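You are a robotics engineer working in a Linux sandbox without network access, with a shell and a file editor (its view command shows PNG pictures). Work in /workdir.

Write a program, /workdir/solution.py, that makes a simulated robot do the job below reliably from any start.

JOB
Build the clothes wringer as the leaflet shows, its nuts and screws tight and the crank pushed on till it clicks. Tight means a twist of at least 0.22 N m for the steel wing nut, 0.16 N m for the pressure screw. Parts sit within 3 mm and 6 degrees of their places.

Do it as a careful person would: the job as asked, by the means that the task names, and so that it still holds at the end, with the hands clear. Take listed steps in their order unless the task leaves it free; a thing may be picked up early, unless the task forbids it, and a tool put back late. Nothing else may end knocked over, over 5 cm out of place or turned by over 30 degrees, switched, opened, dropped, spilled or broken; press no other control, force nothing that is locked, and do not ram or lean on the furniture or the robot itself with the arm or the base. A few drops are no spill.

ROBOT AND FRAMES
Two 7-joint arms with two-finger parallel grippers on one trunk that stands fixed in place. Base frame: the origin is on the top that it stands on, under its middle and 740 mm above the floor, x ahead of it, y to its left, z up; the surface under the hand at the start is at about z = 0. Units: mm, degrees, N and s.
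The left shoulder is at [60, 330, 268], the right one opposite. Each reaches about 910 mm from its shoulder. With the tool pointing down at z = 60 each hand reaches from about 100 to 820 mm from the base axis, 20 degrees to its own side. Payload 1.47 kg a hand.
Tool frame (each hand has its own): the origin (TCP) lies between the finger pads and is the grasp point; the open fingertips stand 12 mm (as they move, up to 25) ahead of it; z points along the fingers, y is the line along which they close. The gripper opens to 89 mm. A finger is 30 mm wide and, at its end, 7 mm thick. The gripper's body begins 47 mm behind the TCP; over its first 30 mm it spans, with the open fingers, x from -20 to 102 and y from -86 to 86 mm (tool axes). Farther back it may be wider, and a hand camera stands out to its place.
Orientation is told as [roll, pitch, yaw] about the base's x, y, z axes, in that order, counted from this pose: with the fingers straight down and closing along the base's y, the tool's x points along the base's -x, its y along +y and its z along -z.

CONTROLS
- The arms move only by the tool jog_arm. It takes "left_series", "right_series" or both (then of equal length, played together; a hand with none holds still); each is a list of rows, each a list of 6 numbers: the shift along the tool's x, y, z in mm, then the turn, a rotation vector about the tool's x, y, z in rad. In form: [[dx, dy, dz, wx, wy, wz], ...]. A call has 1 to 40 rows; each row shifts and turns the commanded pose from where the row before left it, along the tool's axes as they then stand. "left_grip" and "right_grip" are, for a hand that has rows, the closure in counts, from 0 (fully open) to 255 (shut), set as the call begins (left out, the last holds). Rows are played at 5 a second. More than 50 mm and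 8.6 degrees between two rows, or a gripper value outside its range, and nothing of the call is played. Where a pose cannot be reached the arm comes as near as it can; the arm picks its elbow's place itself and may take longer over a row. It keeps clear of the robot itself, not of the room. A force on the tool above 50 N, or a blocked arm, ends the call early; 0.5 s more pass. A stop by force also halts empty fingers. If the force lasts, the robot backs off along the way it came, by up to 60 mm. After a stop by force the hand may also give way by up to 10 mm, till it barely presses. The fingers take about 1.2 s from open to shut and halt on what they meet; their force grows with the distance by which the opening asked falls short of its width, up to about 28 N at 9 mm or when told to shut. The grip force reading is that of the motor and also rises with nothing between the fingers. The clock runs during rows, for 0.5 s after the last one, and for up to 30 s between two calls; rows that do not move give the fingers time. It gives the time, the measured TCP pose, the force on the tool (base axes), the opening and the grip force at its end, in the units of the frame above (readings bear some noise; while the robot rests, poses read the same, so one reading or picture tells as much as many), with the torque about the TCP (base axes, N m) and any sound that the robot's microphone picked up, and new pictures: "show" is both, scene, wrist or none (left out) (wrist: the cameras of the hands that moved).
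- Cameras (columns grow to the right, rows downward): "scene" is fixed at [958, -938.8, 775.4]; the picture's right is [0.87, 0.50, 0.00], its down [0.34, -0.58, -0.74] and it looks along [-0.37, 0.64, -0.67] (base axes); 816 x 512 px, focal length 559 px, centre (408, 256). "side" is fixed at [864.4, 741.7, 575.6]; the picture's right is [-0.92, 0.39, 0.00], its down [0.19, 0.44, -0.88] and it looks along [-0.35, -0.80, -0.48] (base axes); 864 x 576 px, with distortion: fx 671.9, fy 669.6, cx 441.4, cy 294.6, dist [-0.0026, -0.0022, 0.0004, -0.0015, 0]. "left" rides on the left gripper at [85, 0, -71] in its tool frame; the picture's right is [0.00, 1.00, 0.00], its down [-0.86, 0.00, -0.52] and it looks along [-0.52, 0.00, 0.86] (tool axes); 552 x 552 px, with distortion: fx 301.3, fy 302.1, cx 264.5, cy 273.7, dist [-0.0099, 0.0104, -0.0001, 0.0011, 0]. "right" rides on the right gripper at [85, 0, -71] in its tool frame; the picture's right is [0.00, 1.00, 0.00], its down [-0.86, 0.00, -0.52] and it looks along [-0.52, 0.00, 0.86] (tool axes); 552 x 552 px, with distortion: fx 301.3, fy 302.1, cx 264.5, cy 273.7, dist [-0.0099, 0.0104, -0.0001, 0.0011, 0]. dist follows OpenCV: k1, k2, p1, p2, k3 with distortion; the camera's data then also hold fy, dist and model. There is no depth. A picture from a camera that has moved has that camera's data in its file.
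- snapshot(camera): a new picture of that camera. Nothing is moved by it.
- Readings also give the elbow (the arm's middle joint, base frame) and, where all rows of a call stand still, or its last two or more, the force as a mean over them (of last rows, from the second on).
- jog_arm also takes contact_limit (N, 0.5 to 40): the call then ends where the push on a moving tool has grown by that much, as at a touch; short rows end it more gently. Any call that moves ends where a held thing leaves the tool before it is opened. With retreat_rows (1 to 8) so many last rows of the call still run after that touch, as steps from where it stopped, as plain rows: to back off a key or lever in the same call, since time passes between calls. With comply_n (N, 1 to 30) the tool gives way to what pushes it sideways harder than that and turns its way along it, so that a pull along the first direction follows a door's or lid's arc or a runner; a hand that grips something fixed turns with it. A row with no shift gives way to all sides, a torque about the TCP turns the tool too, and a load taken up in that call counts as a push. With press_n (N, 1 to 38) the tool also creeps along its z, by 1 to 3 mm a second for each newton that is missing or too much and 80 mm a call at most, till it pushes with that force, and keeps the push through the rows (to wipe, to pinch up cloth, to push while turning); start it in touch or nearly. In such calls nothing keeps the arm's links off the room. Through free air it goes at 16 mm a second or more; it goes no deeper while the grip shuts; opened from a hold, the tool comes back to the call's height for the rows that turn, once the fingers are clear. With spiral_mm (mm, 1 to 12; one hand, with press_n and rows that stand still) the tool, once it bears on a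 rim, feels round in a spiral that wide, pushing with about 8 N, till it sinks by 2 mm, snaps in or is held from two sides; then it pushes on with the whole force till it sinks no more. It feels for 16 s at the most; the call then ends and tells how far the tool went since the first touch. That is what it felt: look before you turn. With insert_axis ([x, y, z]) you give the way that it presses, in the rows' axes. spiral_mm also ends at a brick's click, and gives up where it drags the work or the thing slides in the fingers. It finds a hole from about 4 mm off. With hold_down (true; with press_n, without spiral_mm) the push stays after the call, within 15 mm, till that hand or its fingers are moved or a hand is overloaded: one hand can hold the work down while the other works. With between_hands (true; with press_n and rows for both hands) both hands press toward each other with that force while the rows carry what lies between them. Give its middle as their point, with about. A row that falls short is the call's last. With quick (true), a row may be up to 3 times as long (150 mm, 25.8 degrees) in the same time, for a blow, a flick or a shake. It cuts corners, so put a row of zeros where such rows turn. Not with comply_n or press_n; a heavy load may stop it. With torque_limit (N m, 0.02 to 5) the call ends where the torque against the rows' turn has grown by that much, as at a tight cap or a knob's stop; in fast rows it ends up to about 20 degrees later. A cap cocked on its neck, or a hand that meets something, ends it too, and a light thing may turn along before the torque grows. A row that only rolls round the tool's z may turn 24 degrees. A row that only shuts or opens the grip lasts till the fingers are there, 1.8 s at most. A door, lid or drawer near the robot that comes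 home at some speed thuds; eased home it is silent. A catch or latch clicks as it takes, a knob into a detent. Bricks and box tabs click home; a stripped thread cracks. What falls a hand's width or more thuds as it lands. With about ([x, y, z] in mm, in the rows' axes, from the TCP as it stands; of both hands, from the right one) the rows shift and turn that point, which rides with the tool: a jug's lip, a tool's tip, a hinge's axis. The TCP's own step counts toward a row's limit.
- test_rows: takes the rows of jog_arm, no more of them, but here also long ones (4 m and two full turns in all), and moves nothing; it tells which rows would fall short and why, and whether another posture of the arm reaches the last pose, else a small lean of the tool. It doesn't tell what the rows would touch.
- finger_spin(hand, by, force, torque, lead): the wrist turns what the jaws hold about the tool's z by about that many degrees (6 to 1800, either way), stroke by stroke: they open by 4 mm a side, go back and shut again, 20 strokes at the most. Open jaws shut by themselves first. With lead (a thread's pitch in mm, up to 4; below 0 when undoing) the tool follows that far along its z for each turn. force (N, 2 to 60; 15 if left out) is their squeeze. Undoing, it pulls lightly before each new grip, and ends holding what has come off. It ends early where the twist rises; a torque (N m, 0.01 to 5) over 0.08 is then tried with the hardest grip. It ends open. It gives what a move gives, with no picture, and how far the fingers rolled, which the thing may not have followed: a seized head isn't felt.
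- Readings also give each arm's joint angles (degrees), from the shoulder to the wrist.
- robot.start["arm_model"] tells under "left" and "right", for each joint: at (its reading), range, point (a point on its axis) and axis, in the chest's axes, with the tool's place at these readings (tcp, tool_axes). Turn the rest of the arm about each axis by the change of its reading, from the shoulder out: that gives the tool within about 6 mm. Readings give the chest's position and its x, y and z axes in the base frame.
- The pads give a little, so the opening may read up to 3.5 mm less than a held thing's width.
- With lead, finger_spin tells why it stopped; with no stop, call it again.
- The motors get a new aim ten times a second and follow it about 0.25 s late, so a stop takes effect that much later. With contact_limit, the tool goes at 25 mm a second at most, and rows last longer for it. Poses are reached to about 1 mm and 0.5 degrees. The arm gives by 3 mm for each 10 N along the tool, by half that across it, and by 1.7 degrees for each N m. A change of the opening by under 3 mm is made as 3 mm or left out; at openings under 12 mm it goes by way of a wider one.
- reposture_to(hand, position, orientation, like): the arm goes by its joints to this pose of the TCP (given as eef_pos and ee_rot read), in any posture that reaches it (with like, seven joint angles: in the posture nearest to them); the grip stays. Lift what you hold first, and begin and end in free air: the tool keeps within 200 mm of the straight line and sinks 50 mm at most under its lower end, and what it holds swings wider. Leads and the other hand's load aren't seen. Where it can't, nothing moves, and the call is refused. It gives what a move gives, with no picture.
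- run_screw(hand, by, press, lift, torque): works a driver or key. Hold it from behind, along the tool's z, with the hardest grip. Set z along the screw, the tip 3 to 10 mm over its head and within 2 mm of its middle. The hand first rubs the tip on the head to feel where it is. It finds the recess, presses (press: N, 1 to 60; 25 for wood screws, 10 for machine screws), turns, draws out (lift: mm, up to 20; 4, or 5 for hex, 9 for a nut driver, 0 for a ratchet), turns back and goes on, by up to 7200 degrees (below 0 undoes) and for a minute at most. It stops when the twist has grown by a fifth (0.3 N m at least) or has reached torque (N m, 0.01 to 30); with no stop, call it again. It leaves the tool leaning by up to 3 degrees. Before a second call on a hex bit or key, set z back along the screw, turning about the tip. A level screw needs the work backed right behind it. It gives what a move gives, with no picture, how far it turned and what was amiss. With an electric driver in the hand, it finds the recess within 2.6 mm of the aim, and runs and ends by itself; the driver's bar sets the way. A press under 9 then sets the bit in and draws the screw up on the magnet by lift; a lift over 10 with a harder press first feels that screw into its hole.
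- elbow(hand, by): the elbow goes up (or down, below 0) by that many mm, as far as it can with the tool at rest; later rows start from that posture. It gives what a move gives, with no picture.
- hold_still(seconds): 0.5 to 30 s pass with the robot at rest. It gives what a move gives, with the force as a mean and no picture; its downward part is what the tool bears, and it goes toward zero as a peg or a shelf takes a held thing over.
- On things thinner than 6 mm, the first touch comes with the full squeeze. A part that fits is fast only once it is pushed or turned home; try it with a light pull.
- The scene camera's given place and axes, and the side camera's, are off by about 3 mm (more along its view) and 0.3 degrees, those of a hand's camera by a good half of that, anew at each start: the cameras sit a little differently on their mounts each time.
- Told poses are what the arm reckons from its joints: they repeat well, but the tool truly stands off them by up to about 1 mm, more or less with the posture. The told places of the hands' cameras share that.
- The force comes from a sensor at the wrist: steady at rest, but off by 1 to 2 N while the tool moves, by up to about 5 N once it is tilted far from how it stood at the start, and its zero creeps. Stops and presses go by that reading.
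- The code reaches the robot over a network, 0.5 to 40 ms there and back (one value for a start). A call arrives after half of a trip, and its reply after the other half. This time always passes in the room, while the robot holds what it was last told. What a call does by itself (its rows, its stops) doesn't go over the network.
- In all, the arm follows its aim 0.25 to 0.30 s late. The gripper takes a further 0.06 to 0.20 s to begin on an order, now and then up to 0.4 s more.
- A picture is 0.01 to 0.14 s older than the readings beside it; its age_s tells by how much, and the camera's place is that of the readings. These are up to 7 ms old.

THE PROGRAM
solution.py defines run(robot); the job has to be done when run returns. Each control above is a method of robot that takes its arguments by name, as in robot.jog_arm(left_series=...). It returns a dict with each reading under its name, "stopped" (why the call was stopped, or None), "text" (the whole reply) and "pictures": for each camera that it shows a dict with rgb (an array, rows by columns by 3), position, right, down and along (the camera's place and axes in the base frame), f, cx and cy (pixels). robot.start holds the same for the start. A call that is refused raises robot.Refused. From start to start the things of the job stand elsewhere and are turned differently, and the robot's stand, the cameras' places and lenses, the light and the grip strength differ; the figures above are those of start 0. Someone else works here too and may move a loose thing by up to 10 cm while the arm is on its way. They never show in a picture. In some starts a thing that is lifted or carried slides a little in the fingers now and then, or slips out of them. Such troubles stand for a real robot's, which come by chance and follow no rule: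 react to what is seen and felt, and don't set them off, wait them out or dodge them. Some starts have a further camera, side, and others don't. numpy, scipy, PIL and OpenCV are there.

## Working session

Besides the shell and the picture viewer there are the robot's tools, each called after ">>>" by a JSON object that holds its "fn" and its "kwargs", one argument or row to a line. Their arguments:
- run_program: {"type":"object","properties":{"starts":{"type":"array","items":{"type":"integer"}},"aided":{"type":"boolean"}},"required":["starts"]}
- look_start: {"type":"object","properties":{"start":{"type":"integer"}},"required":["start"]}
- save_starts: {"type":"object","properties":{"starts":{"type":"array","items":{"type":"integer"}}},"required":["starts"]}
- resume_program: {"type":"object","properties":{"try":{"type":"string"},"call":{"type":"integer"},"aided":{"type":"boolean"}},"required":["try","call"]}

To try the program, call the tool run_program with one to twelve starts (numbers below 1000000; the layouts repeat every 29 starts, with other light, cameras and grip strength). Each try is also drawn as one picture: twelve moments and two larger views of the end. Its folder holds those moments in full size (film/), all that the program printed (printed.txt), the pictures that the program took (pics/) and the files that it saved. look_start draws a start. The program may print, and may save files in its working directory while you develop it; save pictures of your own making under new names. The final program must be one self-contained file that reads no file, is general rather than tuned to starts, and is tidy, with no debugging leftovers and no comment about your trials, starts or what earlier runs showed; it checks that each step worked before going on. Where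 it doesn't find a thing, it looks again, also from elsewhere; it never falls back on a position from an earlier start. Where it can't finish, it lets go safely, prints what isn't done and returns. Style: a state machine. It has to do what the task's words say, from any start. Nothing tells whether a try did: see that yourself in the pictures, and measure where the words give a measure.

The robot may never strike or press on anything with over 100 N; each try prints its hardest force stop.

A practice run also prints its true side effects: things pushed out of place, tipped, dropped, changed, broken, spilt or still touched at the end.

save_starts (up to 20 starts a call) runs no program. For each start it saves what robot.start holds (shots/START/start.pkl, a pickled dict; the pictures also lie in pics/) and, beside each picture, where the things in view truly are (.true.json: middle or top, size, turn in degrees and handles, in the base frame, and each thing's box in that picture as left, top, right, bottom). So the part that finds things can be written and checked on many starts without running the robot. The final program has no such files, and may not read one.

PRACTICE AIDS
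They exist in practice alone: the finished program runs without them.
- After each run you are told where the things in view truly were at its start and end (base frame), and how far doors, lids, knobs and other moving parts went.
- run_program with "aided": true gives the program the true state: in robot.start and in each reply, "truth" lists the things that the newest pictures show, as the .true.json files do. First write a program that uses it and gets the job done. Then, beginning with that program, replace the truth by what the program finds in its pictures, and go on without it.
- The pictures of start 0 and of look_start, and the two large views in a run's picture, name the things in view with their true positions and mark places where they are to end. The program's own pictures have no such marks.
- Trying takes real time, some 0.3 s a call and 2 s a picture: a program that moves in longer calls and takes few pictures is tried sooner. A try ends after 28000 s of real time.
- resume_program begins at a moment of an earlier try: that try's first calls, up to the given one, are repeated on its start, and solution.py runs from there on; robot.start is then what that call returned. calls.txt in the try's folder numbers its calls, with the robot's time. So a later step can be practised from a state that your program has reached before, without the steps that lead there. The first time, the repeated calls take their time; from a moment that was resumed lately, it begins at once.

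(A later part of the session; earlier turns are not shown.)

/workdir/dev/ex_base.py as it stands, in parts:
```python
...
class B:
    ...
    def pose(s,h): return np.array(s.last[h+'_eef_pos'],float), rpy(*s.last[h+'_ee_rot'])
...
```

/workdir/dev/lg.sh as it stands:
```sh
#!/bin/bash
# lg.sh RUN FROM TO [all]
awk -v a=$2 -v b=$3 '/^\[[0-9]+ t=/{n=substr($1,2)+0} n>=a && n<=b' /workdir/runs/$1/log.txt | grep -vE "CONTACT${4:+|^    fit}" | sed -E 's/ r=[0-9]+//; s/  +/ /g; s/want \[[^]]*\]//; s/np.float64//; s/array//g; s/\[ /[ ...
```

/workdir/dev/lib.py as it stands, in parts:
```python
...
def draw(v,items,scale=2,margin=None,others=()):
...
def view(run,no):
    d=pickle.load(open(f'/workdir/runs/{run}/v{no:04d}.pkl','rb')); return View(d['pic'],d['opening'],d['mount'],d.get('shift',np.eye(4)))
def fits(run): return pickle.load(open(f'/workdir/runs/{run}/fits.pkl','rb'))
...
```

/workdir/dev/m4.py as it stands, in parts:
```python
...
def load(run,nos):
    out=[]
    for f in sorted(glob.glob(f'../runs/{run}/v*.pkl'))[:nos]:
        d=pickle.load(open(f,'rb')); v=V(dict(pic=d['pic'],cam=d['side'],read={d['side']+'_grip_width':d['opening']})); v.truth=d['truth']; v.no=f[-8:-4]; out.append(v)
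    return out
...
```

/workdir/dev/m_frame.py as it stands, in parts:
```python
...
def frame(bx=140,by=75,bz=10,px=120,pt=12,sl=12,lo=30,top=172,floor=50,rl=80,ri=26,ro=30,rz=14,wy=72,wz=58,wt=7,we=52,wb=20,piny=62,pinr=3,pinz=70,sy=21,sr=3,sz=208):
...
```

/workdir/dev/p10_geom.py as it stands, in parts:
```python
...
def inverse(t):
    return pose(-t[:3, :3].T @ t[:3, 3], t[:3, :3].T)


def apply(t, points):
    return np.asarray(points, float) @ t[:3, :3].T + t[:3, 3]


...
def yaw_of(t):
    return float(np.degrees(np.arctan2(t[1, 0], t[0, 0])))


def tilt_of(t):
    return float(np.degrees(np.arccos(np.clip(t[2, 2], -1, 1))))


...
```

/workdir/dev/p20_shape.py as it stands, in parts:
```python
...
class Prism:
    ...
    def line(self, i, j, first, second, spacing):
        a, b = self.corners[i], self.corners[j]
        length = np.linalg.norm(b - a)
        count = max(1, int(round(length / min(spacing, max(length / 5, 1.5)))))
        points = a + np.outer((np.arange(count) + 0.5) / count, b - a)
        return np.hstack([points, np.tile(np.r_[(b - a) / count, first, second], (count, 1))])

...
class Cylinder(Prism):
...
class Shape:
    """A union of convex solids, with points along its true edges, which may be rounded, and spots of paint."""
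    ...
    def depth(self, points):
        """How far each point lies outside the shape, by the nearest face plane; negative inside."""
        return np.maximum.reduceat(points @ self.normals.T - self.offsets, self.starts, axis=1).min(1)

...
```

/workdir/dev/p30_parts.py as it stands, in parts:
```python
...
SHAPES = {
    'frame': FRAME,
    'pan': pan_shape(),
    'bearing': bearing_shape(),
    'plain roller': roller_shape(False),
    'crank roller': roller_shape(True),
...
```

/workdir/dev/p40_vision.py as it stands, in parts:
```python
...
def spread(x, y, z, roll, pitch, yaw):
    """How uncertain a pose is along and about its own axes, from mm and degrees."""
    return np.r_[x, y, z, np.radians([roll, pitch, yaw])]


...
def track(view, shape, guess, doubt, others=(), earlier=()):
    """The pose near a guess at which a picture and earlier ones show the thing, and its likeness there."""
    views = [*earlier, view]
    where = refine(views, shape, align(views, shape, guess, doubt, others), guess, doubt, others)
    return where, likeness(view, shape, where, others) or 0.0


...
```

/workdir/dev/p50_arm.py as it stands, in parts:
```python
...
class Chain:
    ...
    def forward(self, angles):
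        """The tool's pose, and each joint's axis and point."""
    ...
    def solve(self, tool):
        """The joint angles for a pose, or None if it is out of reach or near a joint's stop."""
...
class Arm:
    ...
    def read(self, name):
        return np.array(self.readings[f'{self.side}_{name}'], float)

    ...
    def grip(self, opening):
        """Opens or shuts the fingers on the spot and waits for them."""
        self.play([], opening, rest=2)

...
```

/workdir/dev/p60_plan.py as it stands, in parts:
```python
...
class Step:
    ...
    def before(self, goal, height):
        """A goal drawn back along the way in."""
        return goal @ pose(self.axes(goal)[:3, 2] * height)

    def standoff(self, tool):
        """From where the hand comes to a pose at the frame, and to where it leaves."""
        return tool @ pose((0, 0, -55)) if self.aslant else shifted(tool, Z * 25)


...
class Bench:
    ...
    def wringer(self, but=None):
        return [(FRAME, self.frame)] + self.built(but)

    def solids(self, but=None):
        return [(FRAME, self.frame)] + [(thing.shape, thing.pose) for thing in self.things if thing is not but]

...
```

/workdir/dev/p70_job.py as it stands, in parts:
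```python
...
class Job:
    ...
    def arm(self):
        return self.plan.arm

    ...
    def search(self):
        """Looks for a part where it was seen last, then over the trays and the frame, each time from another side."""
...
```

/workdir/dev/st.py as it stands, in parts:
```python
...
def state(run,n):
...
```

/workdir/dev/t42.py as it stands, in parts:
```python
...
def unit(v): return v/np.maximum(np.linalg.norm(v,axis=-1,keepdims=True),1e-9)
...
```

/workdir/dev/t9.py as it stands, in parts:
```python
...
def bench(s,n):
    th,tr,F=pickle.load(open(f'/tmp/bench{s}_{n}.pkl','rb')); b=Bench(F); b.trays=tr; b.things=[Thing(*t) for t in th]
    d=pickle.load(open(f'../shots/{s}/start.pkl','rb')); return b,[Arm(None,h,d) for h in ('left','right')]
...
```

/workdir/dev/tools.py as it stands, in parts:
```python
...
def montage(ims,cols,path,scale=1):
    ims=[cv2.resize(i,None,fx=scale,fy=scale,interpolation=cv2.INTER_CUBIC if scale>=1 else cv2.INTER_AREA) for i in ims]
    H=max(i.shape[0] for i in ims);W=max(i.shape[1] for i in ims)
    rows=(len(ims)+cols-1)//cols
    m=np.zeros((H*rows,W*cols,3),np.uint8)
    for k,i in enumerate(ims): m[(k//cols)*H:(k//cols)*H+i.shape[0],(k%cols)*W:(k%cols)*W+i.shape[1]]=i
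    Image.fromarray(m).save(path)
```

View /workdir/pics/m.png

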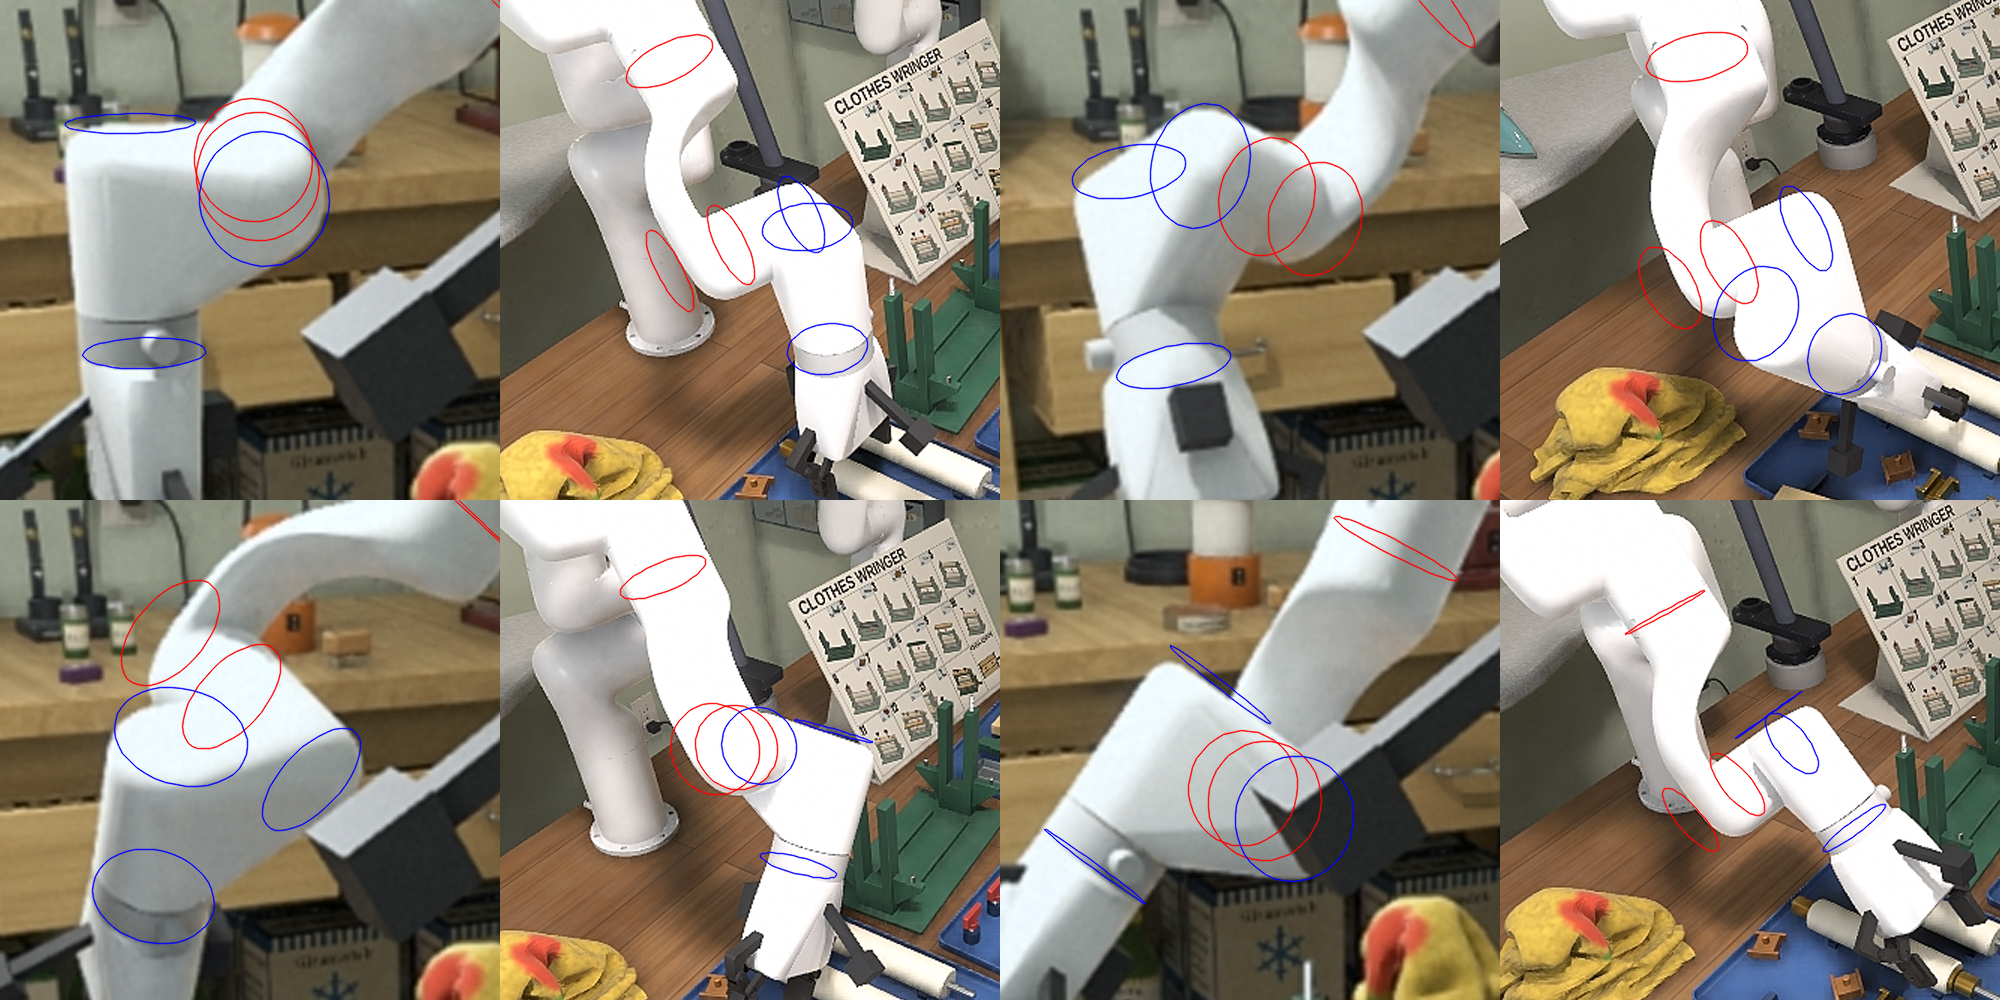

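```bash
cd /workdir/dev; cat > t48.py <<'E'
from lib import *
from st import *
import re
def balls(ch,q):
    T,ax,pts=ch.forward(np.array(q,float)); w=pts[5]
    return w-np.array([(0,-10),(0,50),(55,58),(110,35),(172,0)])@ax[4:6]
def clr(j,B):
    a=min((sh.depth(apply(inverse(w),B)).min()-40,k) for k,(sh,w) in enumerate(j.bench.solids(j.thing)))
    foot=min(j.bench.frame[0,3]-110,340)
    n=unit([1.8,0,1]); lf=np.maximum((B-(foot,0,0))@n,B[:,2]-275)-40
    return np.round(a[0]),np.round(lf)
for s in (11,12,13,17,18,20,21,24,25,27,28):
    run=f'019_start{s}'; L=open(f'/workdir/runs/{run}/log.txt').read()
    n=int(re.findall(r'\[(\d+) t=\d+ r=\d+\] approach: crank \(',L)[-1])
    c=int(re.findall(r'\[(\d+) t=\d+ r=\d+\] carry: crank \(',L)[0])
    j=state(run,n); ch=j.right.chain
    tool=j.thing.pose@j.plan.grip.pose; q0=ch.solve(tool)
    qa=state(run,c).right.read('joint angles')
    ins=re.findall(r'\[(\d+) t=\d+ r=\d+\] insert: crank',L)
    put=j.bench.frame@j.step.before(j.plan.goal,18)@j.plan.grip.pose
    out=j.step.standoff(put)
    print(s,j.bench.frame[:2,3].round(),round(yaw_of(j.bench.frame)),'crank',apply(inverse(j.bench.frame),j.thing.pose[:3,3]).round(),round(yaw_of(j.thing.pose)),'take solve',clr(j,balls(ch,q0))[0],'lifted q3',qa[2],clr(j,balls(ch,qa))[0],'leant',L.count('forearm leant'),'| out',clr(j,balls(ch,ch.solve(out)))[1], ins and clr(j,balls(ch,state(run,int(ins[0])).right.read('joint angles')))[1])
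j=state('019_start27',613)
for q in ([-11.0, 35.7, 20.4, 108.3, 42.6, 39.8, 63.6],[-8.5, 29.4, 18.0, 112.2, 46.0, 40.4, 64.4],[-9.2, 28.5, 17.4, 109.4, 42.6, 46.5, 66.9],[-28.0, -37.3, 81.7, 153.6, -4.8, 7.3, 66.1]):
    B=balls(j.right.chain,q); print(clr(j,B),B.round().tolist())
j=state('019_start28',675); q=[-26.7, -34.4, 79.8, 154.0, -23.5, 7.5, 82.5];B=balls(j.right.chain,q); print(clr(j,B),B.round().tolist())
E
python t48.py
```

```text
11 [ 452. -205.] 82 crank [  56. -166.   15.] 2 take solve 18.0 lifted q3 27.3 39.0 leant 0 | out [ 50. 103. 113. 131. 158.] [220. 240. 216. 208. 237.]
12 [ 442. -217.] 93 crank [  38. -180.   15.] 2 take solve 5.0 lifted q3 8.4 19.0 leant 0 | out [ 44. 101. 112. 141. 169.] [216. 229. 203. 206. 235.]
13 [ 452. -220.] 92 crank [  52. -156.   15.] -1 take solve -8.0 lifted q3 28.0 9.0 leant 3 | out [ 47. 105. 113. 141. 168.] [219. 229. 202. 205. 235.]
17 [ 446. -213.] 94 crank [  41. -163.   15.] -1 take solve -4.0 lifted q3 16.2 14.0 leant 0 | out [ 43. 101. 112. 141. 169.] [217. 232. 206. 207. 237.]
18 [ 460. -200.] 93 crank [  33. -145.   15.] -2 take solve -8.0 lifted q3 12.8 6.0 leant 3 | out [ 36.  85. 102. 132. 160.] [228. 243. 218. 206. 236.]
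20 [ 441. -224.] 94 crank [  52. -179.   15.] -3 take solve 3.0 lifted q3 16.4 7.0 leant 0 | out [ 43. 100. 112. 141. 168.] [218. 230. 204. 205. 235.]
21 [ 446. -211.] 86 crank [  59. -156.   15.] -1 take solve 4.0 lifted q3 23.2 13.0 leant 0 | out [ 39.  91. 102. 132. 160.] [220. 238. 214. 206. 236.]
24 [ 443. -160.] 96 crank [  39. -182.   15.] -1 take solve -1.0 lifted q3 15.9 11.0 leant 0 | out [ 42.  99. 112. 141. 168.] [220. 242. 220. 208. 237.]
25 [ 457. -201.] 93 crank [  38. -176.   15.] 5 take solve 13.0 lifted q3 24.4 27.0 leant 5 | out [ 50. 108. 116. 141. 168.] [224. 240. 214. 209. 238.]
27 [ 460. -222.] 90 crank [  50. -142.   15.] -2 take solve -12.0 lifted q3 20.2 -1.0 leant 16 | out [ 42.  92. 102. 132. 160.] [228. 242. 216. 207. 237.]
28 [ 448. -216.] 89 crank [  48. -173.   15.] 3 take solve 6.0 lifted q3 8.9 24.0 leant 0 | out [ 33.  83. 102. 132. 161.] [217. 231. 206. 206. 236.]
(np.float64(-9.0), array([263., 222., 209., 217., 232.])) [[540.0, -273.0, 264.0], [512.0, -314.0, 231.0], [476.0, -332.0, 269.0], [454.0, -328.0, 324.0], [433.0, -318.0, 392.0]]
(np.float64(-6.0), array([263., 222., 207., 213., 227.])) [[524.0, -267.0, 292.0], [496.0, -308.0, 259.0], [458.0, -324.0, 296.0], [435.0, -319.0, 351.0], [413.0, -308.0, 418.0]]
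(np.float64(14.0), array([282., 243., 225., 227., 235.])) [[534.0, -277.0, 313.0], [509.0, -320.0, 279.0], [469.0, -336.0, 314.0], [442.0, -329.0, 367.0], [415.0, -315.0, 431.0]]
(np.float64(158.0), array([-13.,  35.,  67.,  90., 109.])) [[198.0, -95.0, 302.0], [236.0, -120.0, 340.0], [201.0, -130.0, 382.0], [146.0, -126.0, 405.0], [78.0, -118.0, 424.0]]
(np.float64(138.0), array([-11.,  43.,  75.,  97., 116.])) [[199.0, -102.0, 304.0], [242.0, -111.0, 346.0], [209.0, -119.0, 390.0], [153.0, -123.0, 412.0], [85.0, -126.0, 431.0]]
```

```bash
cd /workdir/dev; cat > t49.py <<'E'
from lib import *
from st import *
import re,sys
SHAFT=Shape([Cylinder((0,0),5,0,135,163)],spacing=3,rounding=1.0)
ims=[]
for run in sorted(glob.glob('/workdir/runs/01[689]_start*')):
    run=os.path.basename(run); L=open(f'/workdir/runs/{run}/log.txt').read()
    c=re.findall(r'\[(\d+) t=\d+ r=\d+\] carry: crank \(',L); ins=re.findall(r'\[(\d+) t=\d+ r=\d+\] insert: crank $',L,re.M)
    if not ins: continue
    i0=int(ins[0]); c0=max(int(x) for x in c if int(x)<i0)
    lg=[int(x) for x in re.findall(r'\[(\d+) t=\d+ r=\d+\] let_go: crank $',L,re.M)]
    j0=state(run,int(c[0])); j=state(run,i0)
    if not j.step.lasting: continue
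    no=max(f['no'] for f in fits(run) if f['no']<i0)
    try: v=view(run,no)
    except Exception: continue
    held0,held=j0.arm.load[1],j.arm.load[1]
    seat=j.site@pose((0,0,110)); others=[(SHAPES['crank'],v.tool@held)]+[(s,w) for s,w in j.bench.wringer() if s is not SHAPES['crank roller']]
    sh,l=track(v,SHAFT,seat@pose((150,0,0))@pose((-150,0,0)),spread(1.5,1.5,0.2,0.01,0.01,0.01),others)
    d=(inverse(seat)@sh)[:3,3]
    dway=(sh-seat)[:3,3]@j.way.line[:3,:3]
    fin=None
    if lg:
        k=state(run,lg[0])
        if k.step.lasting: fin=(inverse(j.way.line)@k.arm.pose@j.way.hold)[:2,3].round(1)
    print(run,'swing',round(90-tilt_of(j.plan.goal)),'gauge',(inverse(held0)@held)[:3,3].round(1),'site',(inverse(j.bench.frame)@j.site@pose((160,0,110)))[:3,3].round(1)-(160,0,110),'shaft',d.round(1),round(l,2),'way',dway[:2].round(1),'final',fin,'tries',L.count('try_beside: crank \n'))
    ims.append(draw(v,[(SHAPES['crank'],v.tool@held),(SHAFT,sh)],2,15))
montage(ims,5,'/workdir/pics/m.png')
E
python t49.py
```

```text
016_start14 swing 8 gauge [ 0.3 -1.1  0.6] site [ 0.   0.3 -0.3] shaft [-0.5 -0.5  0. ] 0.45 way [ 0.5 -0.1] final [-0.7 -0.4] tries 0
016_start23 swing 8 gauge [-0.3 -0.9 -0.2] site [0.1 0.7 0.4] shaft [1.  0.6 0. ] 0.43 way [-0.6  0.1] final [1.5 0.8] tries 2
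016_start3 swing 8 gauge [-0.2 -0.2  0.7] site [-0.8 -1.3 -0.2] shaft [-0. -1. -0.] 0.49 way [ 1.  -0.1] final [-0.2 -1. ] tries 0
016_start9 swing 8 gauge [-0.5 -0.2 -0.4] site [-0.2  0.5 -0.1] shaft [-0.4 -0.6  0. ] 0.46 way [ 0.6 -0.1] final [-0.3  1.7] tries 2
018_start4 swing 16 gauge [-0.4  0.6 -2.1] site [-0.4 -0.4 -0.6] shaft [0. 0. 0.] 0.0 way [0. 0.] final [0.  0.1] tries 0
018_start6 swing 16 gauge [-0.8  0.8 -2.2] site [-0.1  0.2  0.4] shaft [0. 0. 0.] 0.0 way [0. 0.] final [2.  0.3] tries 12
019_start11 swing 8 gauge [-0.1  0.9  1.1] site [ 0.2  0.1 -0.4] shaft [-0.5 -0.   0.1] 0.48 way [ 0.  -0.1] final [ 0.8 -2.2] tries 3
019_start12 swing 16 gauge [-0.6  1.  -1.1] site [-0.6  1.2 -0.5] shaft [0.2 1.2 0.1] 0.54 way [-1.2  0.3] final [0.1 0.6] tries 0
019_start13 swing 16 gauge [ 0.  -0.4  0.4] site [ 0.4 -0.3  0.1] shaft [ 0.3 -0.1  0. ] 0.53 way [ 0.1 -0.1] final [1.1 1.3] tries 1
019_start17 swing 16 gauge [-0.2 -0.2  0.5] site [-0.3  0.1  0.1] shaft [-1.4  0.9  0.1] 0.49 way [-0.9  0.2] final [-0.9 -0.9] tries 1
019_start18 swing 8 gauge [0.  2.9 1.1] site [-0.3  0.4 -0.8] shaft [-1.2  0.6  0.1] 0.59 way [-0.6  0. ] final [0.2 0. ] tries 0
019_start20 swing 16 gauge [ 1.1 -3.8  2. ] site [-0.7  1.  -0.7] shaft [-0.1  0.9  0.1] 0.5 way [-0.9  0.2] final None tries 30
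019_start21 swing 8 gauge [-0.2 -1.4  0.3] site [-0.5  0.1 -0.1] shaft [-0.4 -0.9  0.1] 0.49 way [ 0.9 -0.2] final [ 0.5 -1. ] tries 2
019_start24 swing 16 gauge [-0.3 -0.2  0. ] site [-0.3 -0.6  0. ] shaft [-0.6  0.8  0. ] 0.48 way [-0.7  0.2] final [0.  0.3] tries 0
019_start25 swing 16 gauge [-0.2  0.5  0.8] site [-0.3  0.6  0.1] shaft [-1.1 -0.6  0.1] 0.52 way [ 0.6 -0.2] final [ 0.6 -0.5] tries 0
019_start28 swing 8 gauge [-0.2 -1.5 -0. ] site [ 0.3  1.  -0.3] shaft [-0.9  0.5  0. ] 0.38 way [-0.5  0. ] final [-2.2  0. ] tries 3
```

View /workdir/pics/m.png

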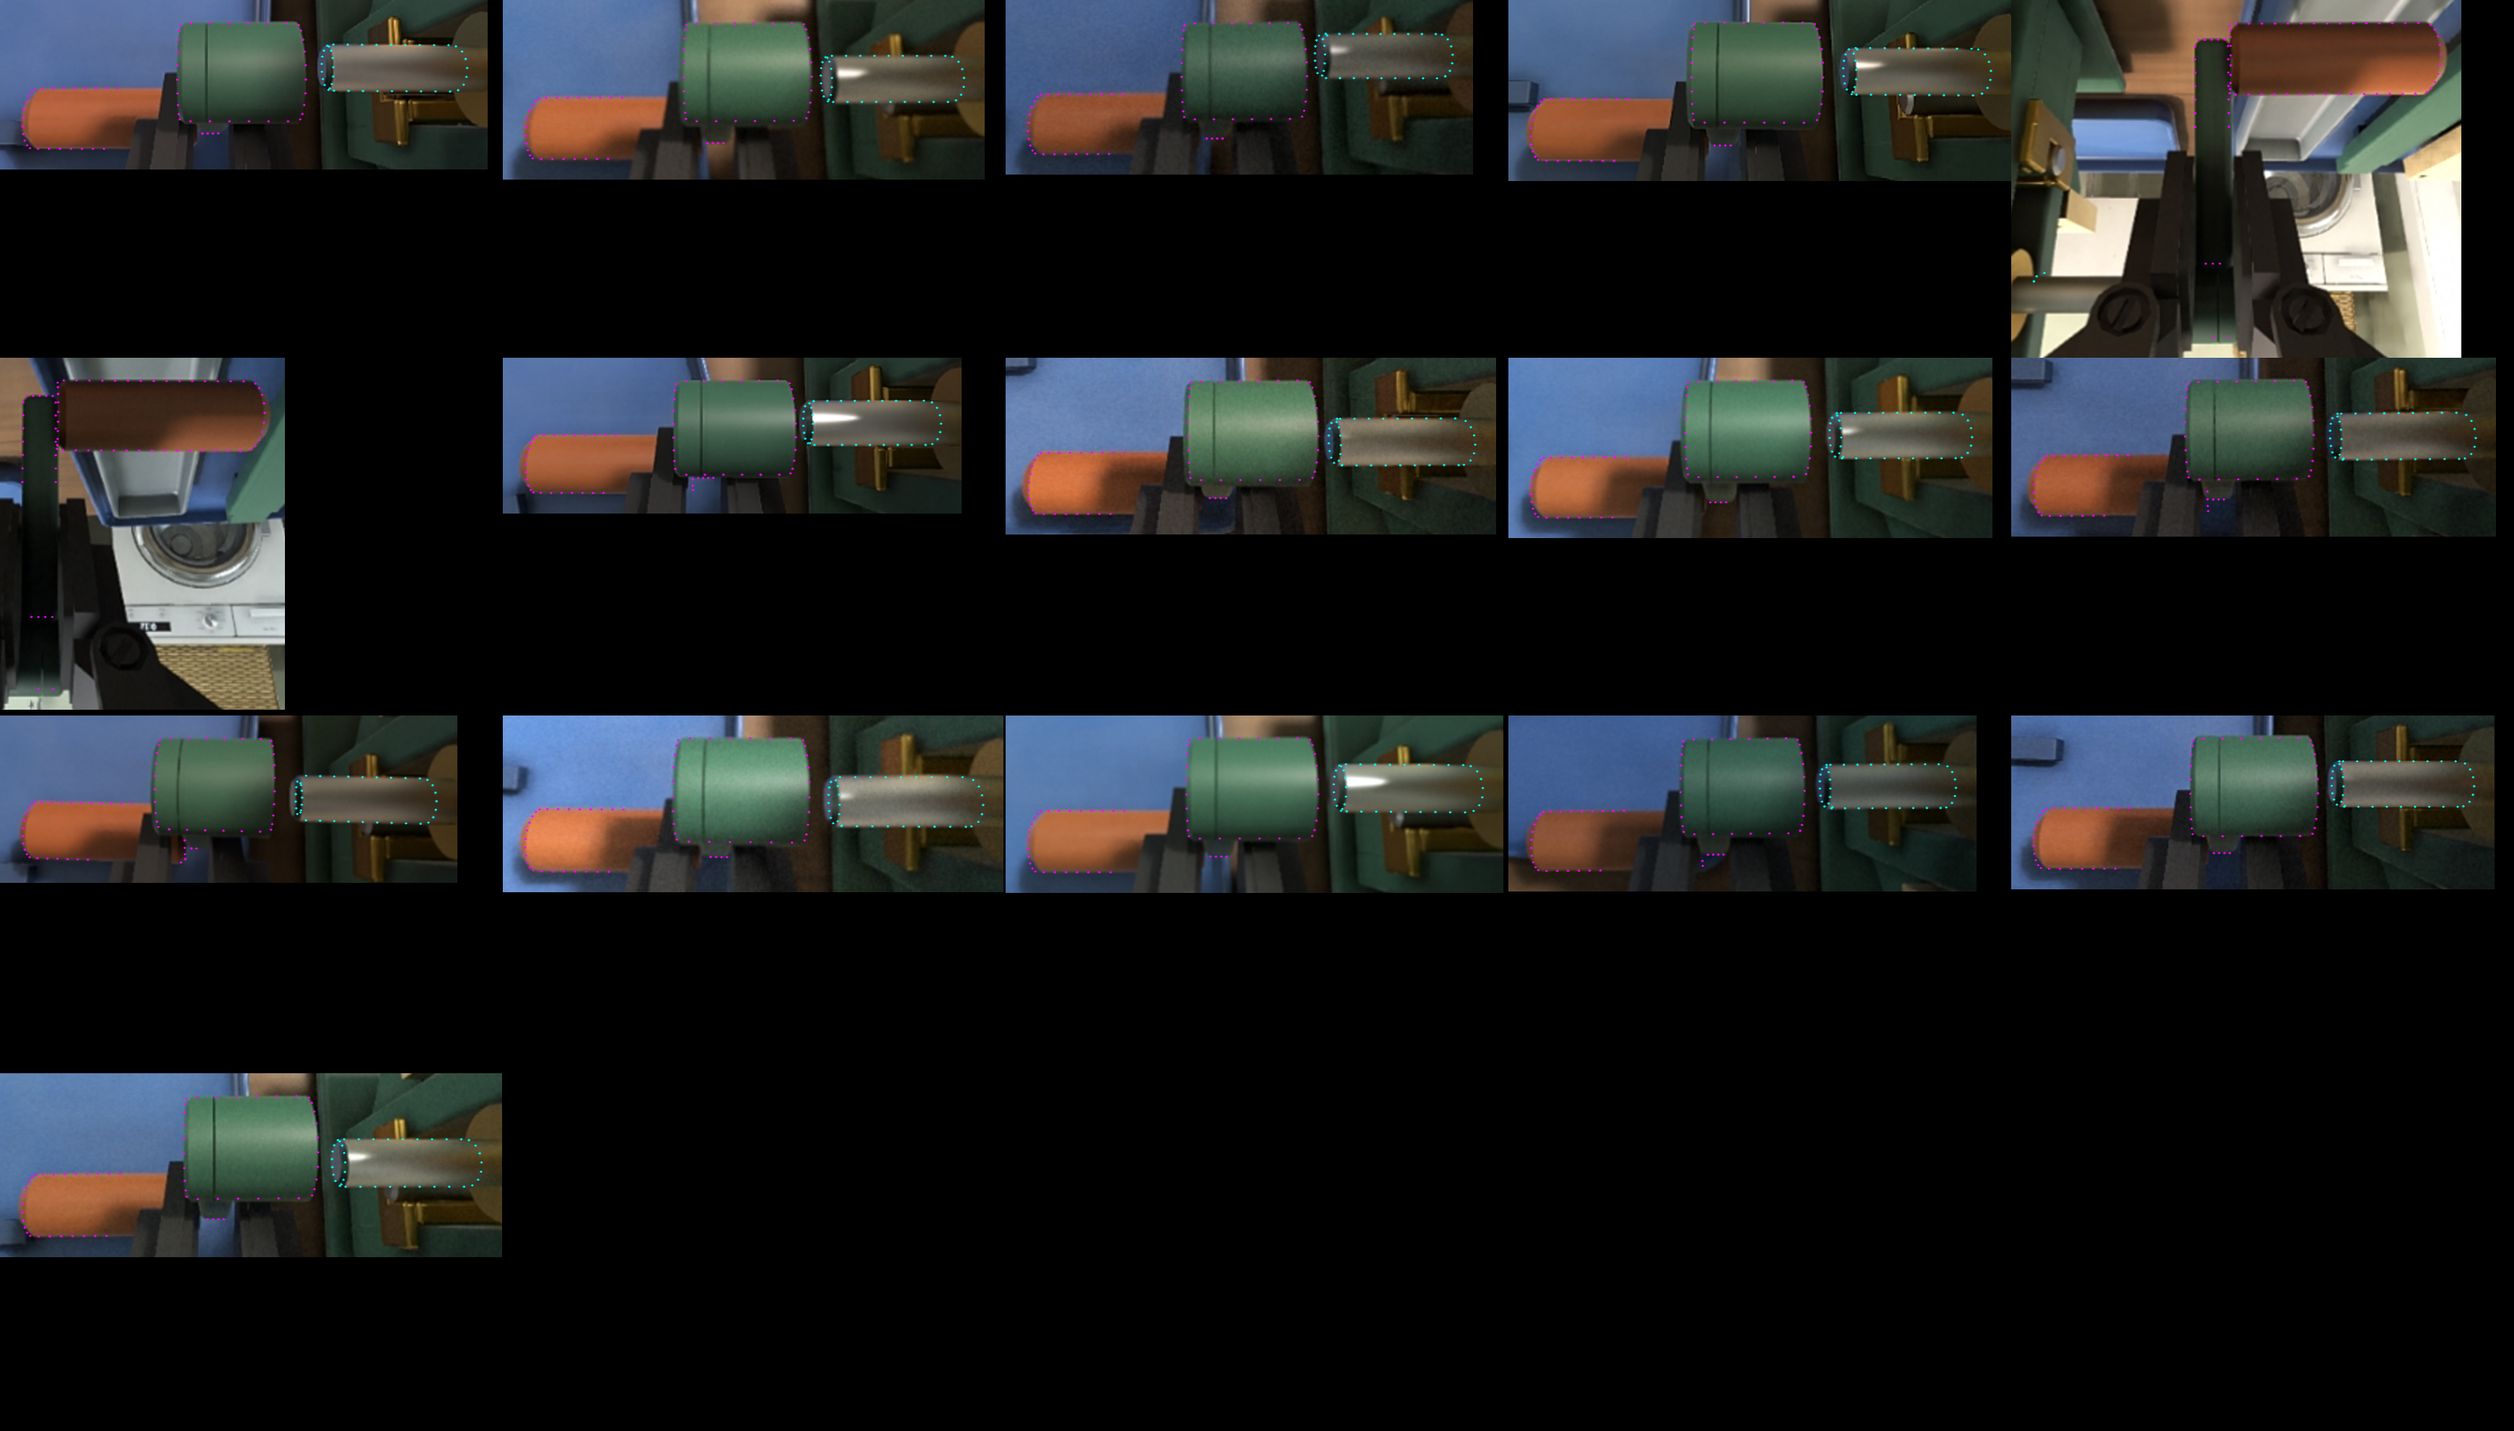

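```bash
cd /workdir/dev; cat > t50.py <<'E'
import glob,re,numpy as np,collections
np.set_printoptions(precision=2,suppress=True,linewidth=170)
D=collections.defaultdict(list); N=collections.defaultdict(list)
vec=lambda s: np.array(s.split(),float)
for f in sorted(glob.glob('/workdir/runs/01[689]_start*/log.txt')):
    last=None; tries=[]; state=None; name=None; rows=[]
    for l in open(f):
        m=re.match(r'\[(\d+) t=\d+ r=\d+\] (\w+): ([a-z ]+)',l)
        if m:
            state,name=m[2],m[3].strip()
            if state=='carry': tries=[]
            if state=='try_beside': tries.append(last)
            if state in('let_go','thread') and last:
                kind=name.split()[-1]; N[kind].append(len(tries))
                for t in tries: D[kind].append((t['h'],*(last['off']-t['off'])[:2],*t['F'],f[14:-8],int(m[1])))
                tries=[]
            if state=='recover' and len(tries)>5: N[name.split()[-1]].append(99)
        m=re.search(r'h (\S+)/(\S+) off \[(.*?)\] want \[(.*?)\] F \[(.*?)\] T \[(.*?)\]',l)
        if m: last=dict(h=float(m[1]),off=vec(m[3]),F=vec(m[5]))
for k,v in N.items(): print(k,sorted(collections.Counter(v).items()))
for k,v in D.items():
    a=np.array([x[:6] for x in v]); d=a[:,1:3]; s=a[:,3:5]/np.maximum(a[:,5:],3); c=np.sum(d*s,1)/np.linalg.norm(d,axis=1).clip(1e-3)/np.linalg.norm(s,axis=1).clip(1e-3); m=np.linalg.norm(s,axis=1)
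    print(k,len(a),[(lo,int(sel.sum()),round(float(c[sel].mean()),2)) for lo,hi in((0,.15),(.15,.3),(.3,.5),(.5,9)) if (sel:=(m>=lo)&(m<hi)).any()], 'dist',np.percentile(np.linalg.norm(d,axis=1),[50,90]))
E
python t50.py
```

```text
pan [(0, 24), (1, 1), (99, 1)]
bearing [(0, 42), (1, 9), (2, 2), (3, 2)]
roller [(0, 50), (1, 1), (2, 2), (4, 1), (99, 2)]
saddle [(0, 35), (1, 13)]
spring [(0, 47)]
bar [(0, 22)]
beam [(0, 19), (1, 3), (2, 1), (4, 1)]
nut [(0, 89), (1, 3), (99, 1)]
screw [(0, 73), (1, 10), (2, 1), (3, 3), (4, 2), (6, 2), (99, 6)]
board [(0, 59), (1, 3), (2, 3), (3, 1)]
crank [(0, 10), (1, 2), (2, 3), (3, 3), (4, 1), (99, 4)]
nut 3 [(0.3, 1, 0.84), (0.5, 2, 0.08)] dist [1.2  2.11]
bearing 19 [(0.3, 6, 0.76), (0.5, 13, 0.75)] dist [1.1  1.68]
saddle 13 [(0.3, 6, 0.92), (0.5, 7, 0.89)] dist [1.1  1.41]
roller 9 [(0.15, 2, 0.97), (0.3, 6, 0.41), (0.5, 1, 0.99)] dist [0.81 1.18]
screw 41 [(0, 9, -0.47), (0.15, 23, -0.32), (0.3, 5, 0.68), (0.5, 4, 0.87)] dist [2.83 4.24]
board 12 [(0.15, 3, 0.15), (0.3, 7, 0.31), (0.5, 2, 0.6)] dist [1.46 3.1 ]
crank 21 [(0.15, 6, 0.88), (0.3, 9, 0.79), (0.5, 6, 0.52)] dist [1.58 2.22]
beam 9 [(0.15, 2, 0.82), (0.3, 2, 0.88), (0.5, 5, 0.49)] dist [1.71 2.34]
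pan 1 [(0.15, 1, 0.97)] dist [1.86 1.86]
```

```bash
cd /workdir/dev; grep -n "Setback" ../runs/019_start18/log.txt; ./lg.sh 019_start18 105 200 | grep -vE "^ t[0-9]+ h (1[4-9]|[2-9])[0-9.]*/.* F \[-?0\.[0-9]* -?0\.[0-9]* -?0\.[0-9]*\]" | cut -c1-125 | head -90
```

```text
95:Setback: the bearing is no longer where it was
285:Setback: the plain roller does not go in
795:Setback: the right pressure screw does not go in
[106 t=249] let_go: left bearing 
[108 t=252] check: left bearing 
 fit v110 bearing d [0.34 -1.97 -2.06 0.91 -1.7 -0.32] like 0.50
 fit v110 bearing d [-0.49 -1.56 -3.72 1.44 -1.08 -1.72] like 0.50
 INSPECT left bearing like 1.19 [0.34 -1.97 -2.06 0.91 -1.7 -0.32]
 TRUTH bearing in frame [120.6 -2.1 65.9] yaw 92.0 tilt 0 minus mine [1.9 2.7 -0.1] frame err [1.7 2.5] 92.6
[110 t=256] choose: plain roller 
[110 t=256] approach: plain roller ('right', ([-22. , 0. , 14.85]), (0.0), 50.0, 0.0, True, 0)
 fit v112 plain roller d [1.32 0. 2.09 -0. 0.69 -0.12] like 0.77
 fit v112 plain roller d [0.27 -0.09 1.15 0. 0.57 -0.07] like 0.79
 fit v112 plain roller d [-0.91 0.03 0.13 -0. 0.09 -0.03] like 0.78
 fit v114 plain roller d [1.93 0.48 2.18 0. 0.14 0.04] like 0.70
 fit v114 plain roller d [0.94 0.28 1.31 -0. 0.35 0.01] like 0.66
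 fit v114 plain roller d [-1.29 -0.16 0.21 -0. 0.24 -0.] like 0.61
 TRUTH plain roller in frame [-239.4 -61. 24.1] yaw 89.0 tilt 90 minus mine [1.7 2.8 -0.2] frame err [1.7 2.5] 92.6
[114 t=264] take: plain roller 
[117 t=270] carry: plain roller (39.7, ([-0.1 , -0.5 , -4.1 , 0.07, 0.06, -0.02]))
 fit v119 plain roller d [0.22 -0.4 1.5 0. -0.23 -0.09] like 0.83
 fit v119 plain roller d [0.47 -0.38 1.62 -0. -0.26 -0.07] like 0.82
 fit v119 frame d [-0.37 -0.58 -0.06 0.04 -0.04 0.31] like 0.37
 fit v122 plain roller d [0.07 -0.01 0. 0. 0.02 0.] like 0.75
 fit v122 plain roller d [0.19 -0.01 0.01 0. 0.04 -0.] like 0.75
 fit v122 frame d [-0.51 -0.1 -1.2 0.06 -0.03 -0.27] like 0.45
 t280 h 138.5/138.4 off [-0.7 -1. 0.4]  F [0. -0.1 0.3] T [0.03 0.03 -0.] 
 t281 h 138.0/137.2 off [-0.3 -0.5 -0.6]  F [0.1 0.2 0.3] T [-0.03 0.01 0.02] 
 t282 h 136.4/136.0 off [0.1 0.7 -0.6]  F [0.1 0.3 0.1] T [-0.09 0. 0.01] 
[125 t=282] insert: plain roller 
 t284 h 131.1/130.0 off [0.4 -1.2 0.4]  F [0.1 0.2 0.3] T [-0.02 -0.02 0.] 
 STOP t299 h 3.8/3.9 off [1.1 -0.4 -0.2]  F [0.2 1.1 2.8] T [-0.01 -0.24 0.1] 
 t301 h 3.8/2.7 off [1.2 -0.1 0.]  F [0.3 1.3 4.2] T [0.02 -0.07 0.11] 
 t302 h 3.6/1.6 off [0.6 -0.4 0.]  F [2.2 1.6 6.5] T [-0.01 -0.01 0.04] 
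 t303 h 3.6/0.5 off [0.6 -0.4 0.]  F [1. 2.6 9.2] T [0.04 -0. 0.07] 
[135 t=303] try_beside: plain roller 
 t305 h 7.6/8.0 off [-0.1 0.7 0.]  F [-0.4 -2.2 0.1] T [-0.03 -0.04 0.12] 
 t306 h 6.8/6.8 off [0.2 0.7 0.]  F [-0.8 -2.3 1.5] T [-0.02 0.14 0.08] 
 t308 h 5.1/5.6 off [0.5 0.5 0.]  F [0.2 -1.2 1.] T [-0.02 0.04 0.08] 
[139 t=308] insert: plain roller 
 STOP t310 h 3.7/3.7 off [0.1 0.6 0.]  F [0.2 -0.9 -0.4] T [-0.05 0.18 -0.2] 
 t311 h 3.6/2.6 off [0.1 0.5 0.]  F [-0. 0.9 3.8] T [0. -0.4 0.15] 
 t312 h 3.6/1.5 off [0.2 0.2 0.4]  F [0.4 1. 6.6] T [-0.02 -0.05 -0.19] 
 t313 h 3.5/0.4 off [0.3 0.2 0.4]  F [-1.4 0.9 9.1] T [0.03 -0.37 0.17] 
[144 t=313] try_beside: plain roller 
 t315 h 5.2/8.0 off [-0.2 0.6 0.]  F [-0.1 -3.5 -1.9] T [-0.1 0.09 -0.11] 
 fit v146 plain roller d [0.79 0.05 0.27 -0. -0.11 0.06] like 0.85
 fit v146 plain roller d [1.91 0.05 0.4 0. 0.05 0.06] like 0.86
 t316 h 6.7/7.9 off [-1. 0.7 0.]  F [2. -4.2 -1.5] T [-0.08 0.02 -0.04] 
[149 t=320] insert: plain roller 
 t321 h 4.9/4.5 off [-1. 0.6 -0.2]  F [1.4 -1.8 0.8] T [-0.06 0.06 0.21] 
 STOP t322 h 3.4/3.5 off [-1. 0.7 0.]  F [0.4 0.5 1.9] T [-0.06 0.27 -0.08] 
 t324 h 3.4/2.3 off [-0.9 0.7 -0.2]  F [0.2 1. 4.] T [0.03 0.19 -0.03] 
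 t325 h 3.3/1.2 off [-1.1 0.2 -0.2]  F [1.6 2.4 7.1] T [0.01 0.36 -0.13] 
[153 t=325] try_beside: plain roller 
 t326 h 7.1/7.8 off [-1.3 0.7 -0.2]  F [2.5 -0.3 -0.9] T [-0.04 -0.11 0.03] 
 t327 h 7.3/7.7 off [-1.3 0.8 -0.2]  F [2.9 -2.3 -1.8] T [-0.07 -0.1 0.03] 
 t328 h 7.5/6.5 off [-1.2 0.3 -0.6]  F [1.3 -1.3 1.1] T [-0.06 0.05 0.17] 
[157 t=330] insert: plain roller 
 STOP t332 h 3.2/3.5 off [-1.3 0.3 -0.4]  F [0.9 -0.6 1.5] T [-0.04 0.09 0.09] 
 t333 h 3.2/2.1 off [-1.3 0.2 -0.4]  F [0.4 0.6 4.2] T [0.05 0.31 -0.03] 
 t334 h 3.2/1.0 off [-1.2 0.2 -0.4]  F [0.4 1.4 7.] T [-0.01 0.13 -0.07] 
 t335 h 3.1/-0.1 off [-1.1 0.2 -0.4]  F [-0.7 1. 9.] T [-0.03 0.47 -0.19] 
[162 t=335] try_beside: plain roller 
 t337 h 5.5/7.6 off [-0.7 0.6 -0.2]  F [0.1 -5.1 -2.7] T [-0.14 -0.02 0.1] 
 t338 h 6.7/7.5 off [-1.1 0.7 -0.2]  F [0.7 -6. -2.2] T [-0.12 0.19 -0.04] 
 t339 h 5.5/6.3 off [-1.1 0.8 -0.2]  F [0.5 -2.7 0.] T [-0.11 -0.02 0.3] 
 t340 h 4.6/5.1 off [-1.2 0.6 -0.2]  F [2.4 -0.7 1.2] T [-0.06 0. 0.03] 
[166 t=340] insert: plain roller 
 t341 h 4.1/4.1 off [-1.2 0.6 -0.2]  F [2.7 0.1 2.] T [-0.01 0.1 -0.01] 
 t342 h 3.2/3.0 off [-1.1 0.5 -0.2]  F [3.1 0.7 3.5] T [0. 0.28 -0.03] 
 t344 h 3.3/1.9 off [-1. 0.3 0.4]  F [1.4 0.3 4.4] T [-0.05 0.27 -0.35] 
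 t345 h 3.2/0.8 off [-0.9 0.5 0.]  F [-1.4 -0.5 7.1] T [-0.07 0.1 0.17] 
[170 t=345] try_beside: plain roller 
 t346 h 6.1/7.7 off [-1.2 0.6 0.]  F [0.2 -5.2 -2.7] T [-0.14 -0.14 0.17] 
 fit v172 plain roller d [0.8 0.04 0.39 0. -0.24 0.02] like 0.83
 fit v172 plain roller d [1.8 0.03 0.52 -0. -0.12 0.03] like 0.83
 t347 h 6.2/7.6 off [-1.2 0.5 0.]  F [-0.5 -4.8 -1.5] T [-0.1 -0.13 0.49] 
 t349 h 5.6/6.4 off [-1.3 0.6 0.]  F [1.2 -2.4 0.2] T [-0.09 -0.07 -0.01] 
[175 t=350] insert: plain roller 
 t351 h 4.8/4.2 off [-1.1 -0.9 0.]  F [2.2 1.5 1.5] T [-0.03 -0.01 -0.02] 
 t352 h 4.4/3.7 off [-1.1 -0.8 0.]  F [2.6 -0. 2.] T [-0. 0.14 0.01] 
 t353 h 3.8/2.6 off [-1.1 -0.7 0.]  F [2.8 -0.2 2.2] T [-0.02 0.1 0.01] 
 STOP t354 h 3.2/2.6 off [-1. 0.3 0.]  F [1.8 -0.4 1.7] T [-0.01 0.1 0.06] 
 t355 h 3.2/2.1 off [-0.9 0.7 0.]  F [-0.7 -1.9 1.3] T [0. 0.47 -0.27] 
 t356 h 3.3/1.0 off [-0.4 0.7 0.2]  F [-1.3 -1.8 3.5] T [0.01 -0.33 0.21] 
 t358 h 3.3/-0.1 off [-0.3 0.7 0.2]  F [-0.4 0.6 7.2] T [0.03 -0.29 0.2] 
[182 t=358] try_beside: plain roller 
 t359 h 6.7/7.8 off [-0.9 0.7 0.2]  F [0.2 -4.4 -2.1] T [-0.15 0.09 -0.03] 
 t360 h 6.9/7.7 off [-1. 0.7 0.2]  F [1.4 -5.7 -2.7] T [-0.13 -0.11 0.25] 
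 t361 h 6.5/6.5 off [-1. 0.6 0.2]  F [1.3 -2.4 0.1] T [-0.04 -0.06 0.22] 
[186 t=362] insert: plain roller 
 STOP t365 h 3.1/3.1 off [-1.1 0.2 0.2]  F [-0.3 1.2 3.6] T [0.02 0.15 -0.] 
```

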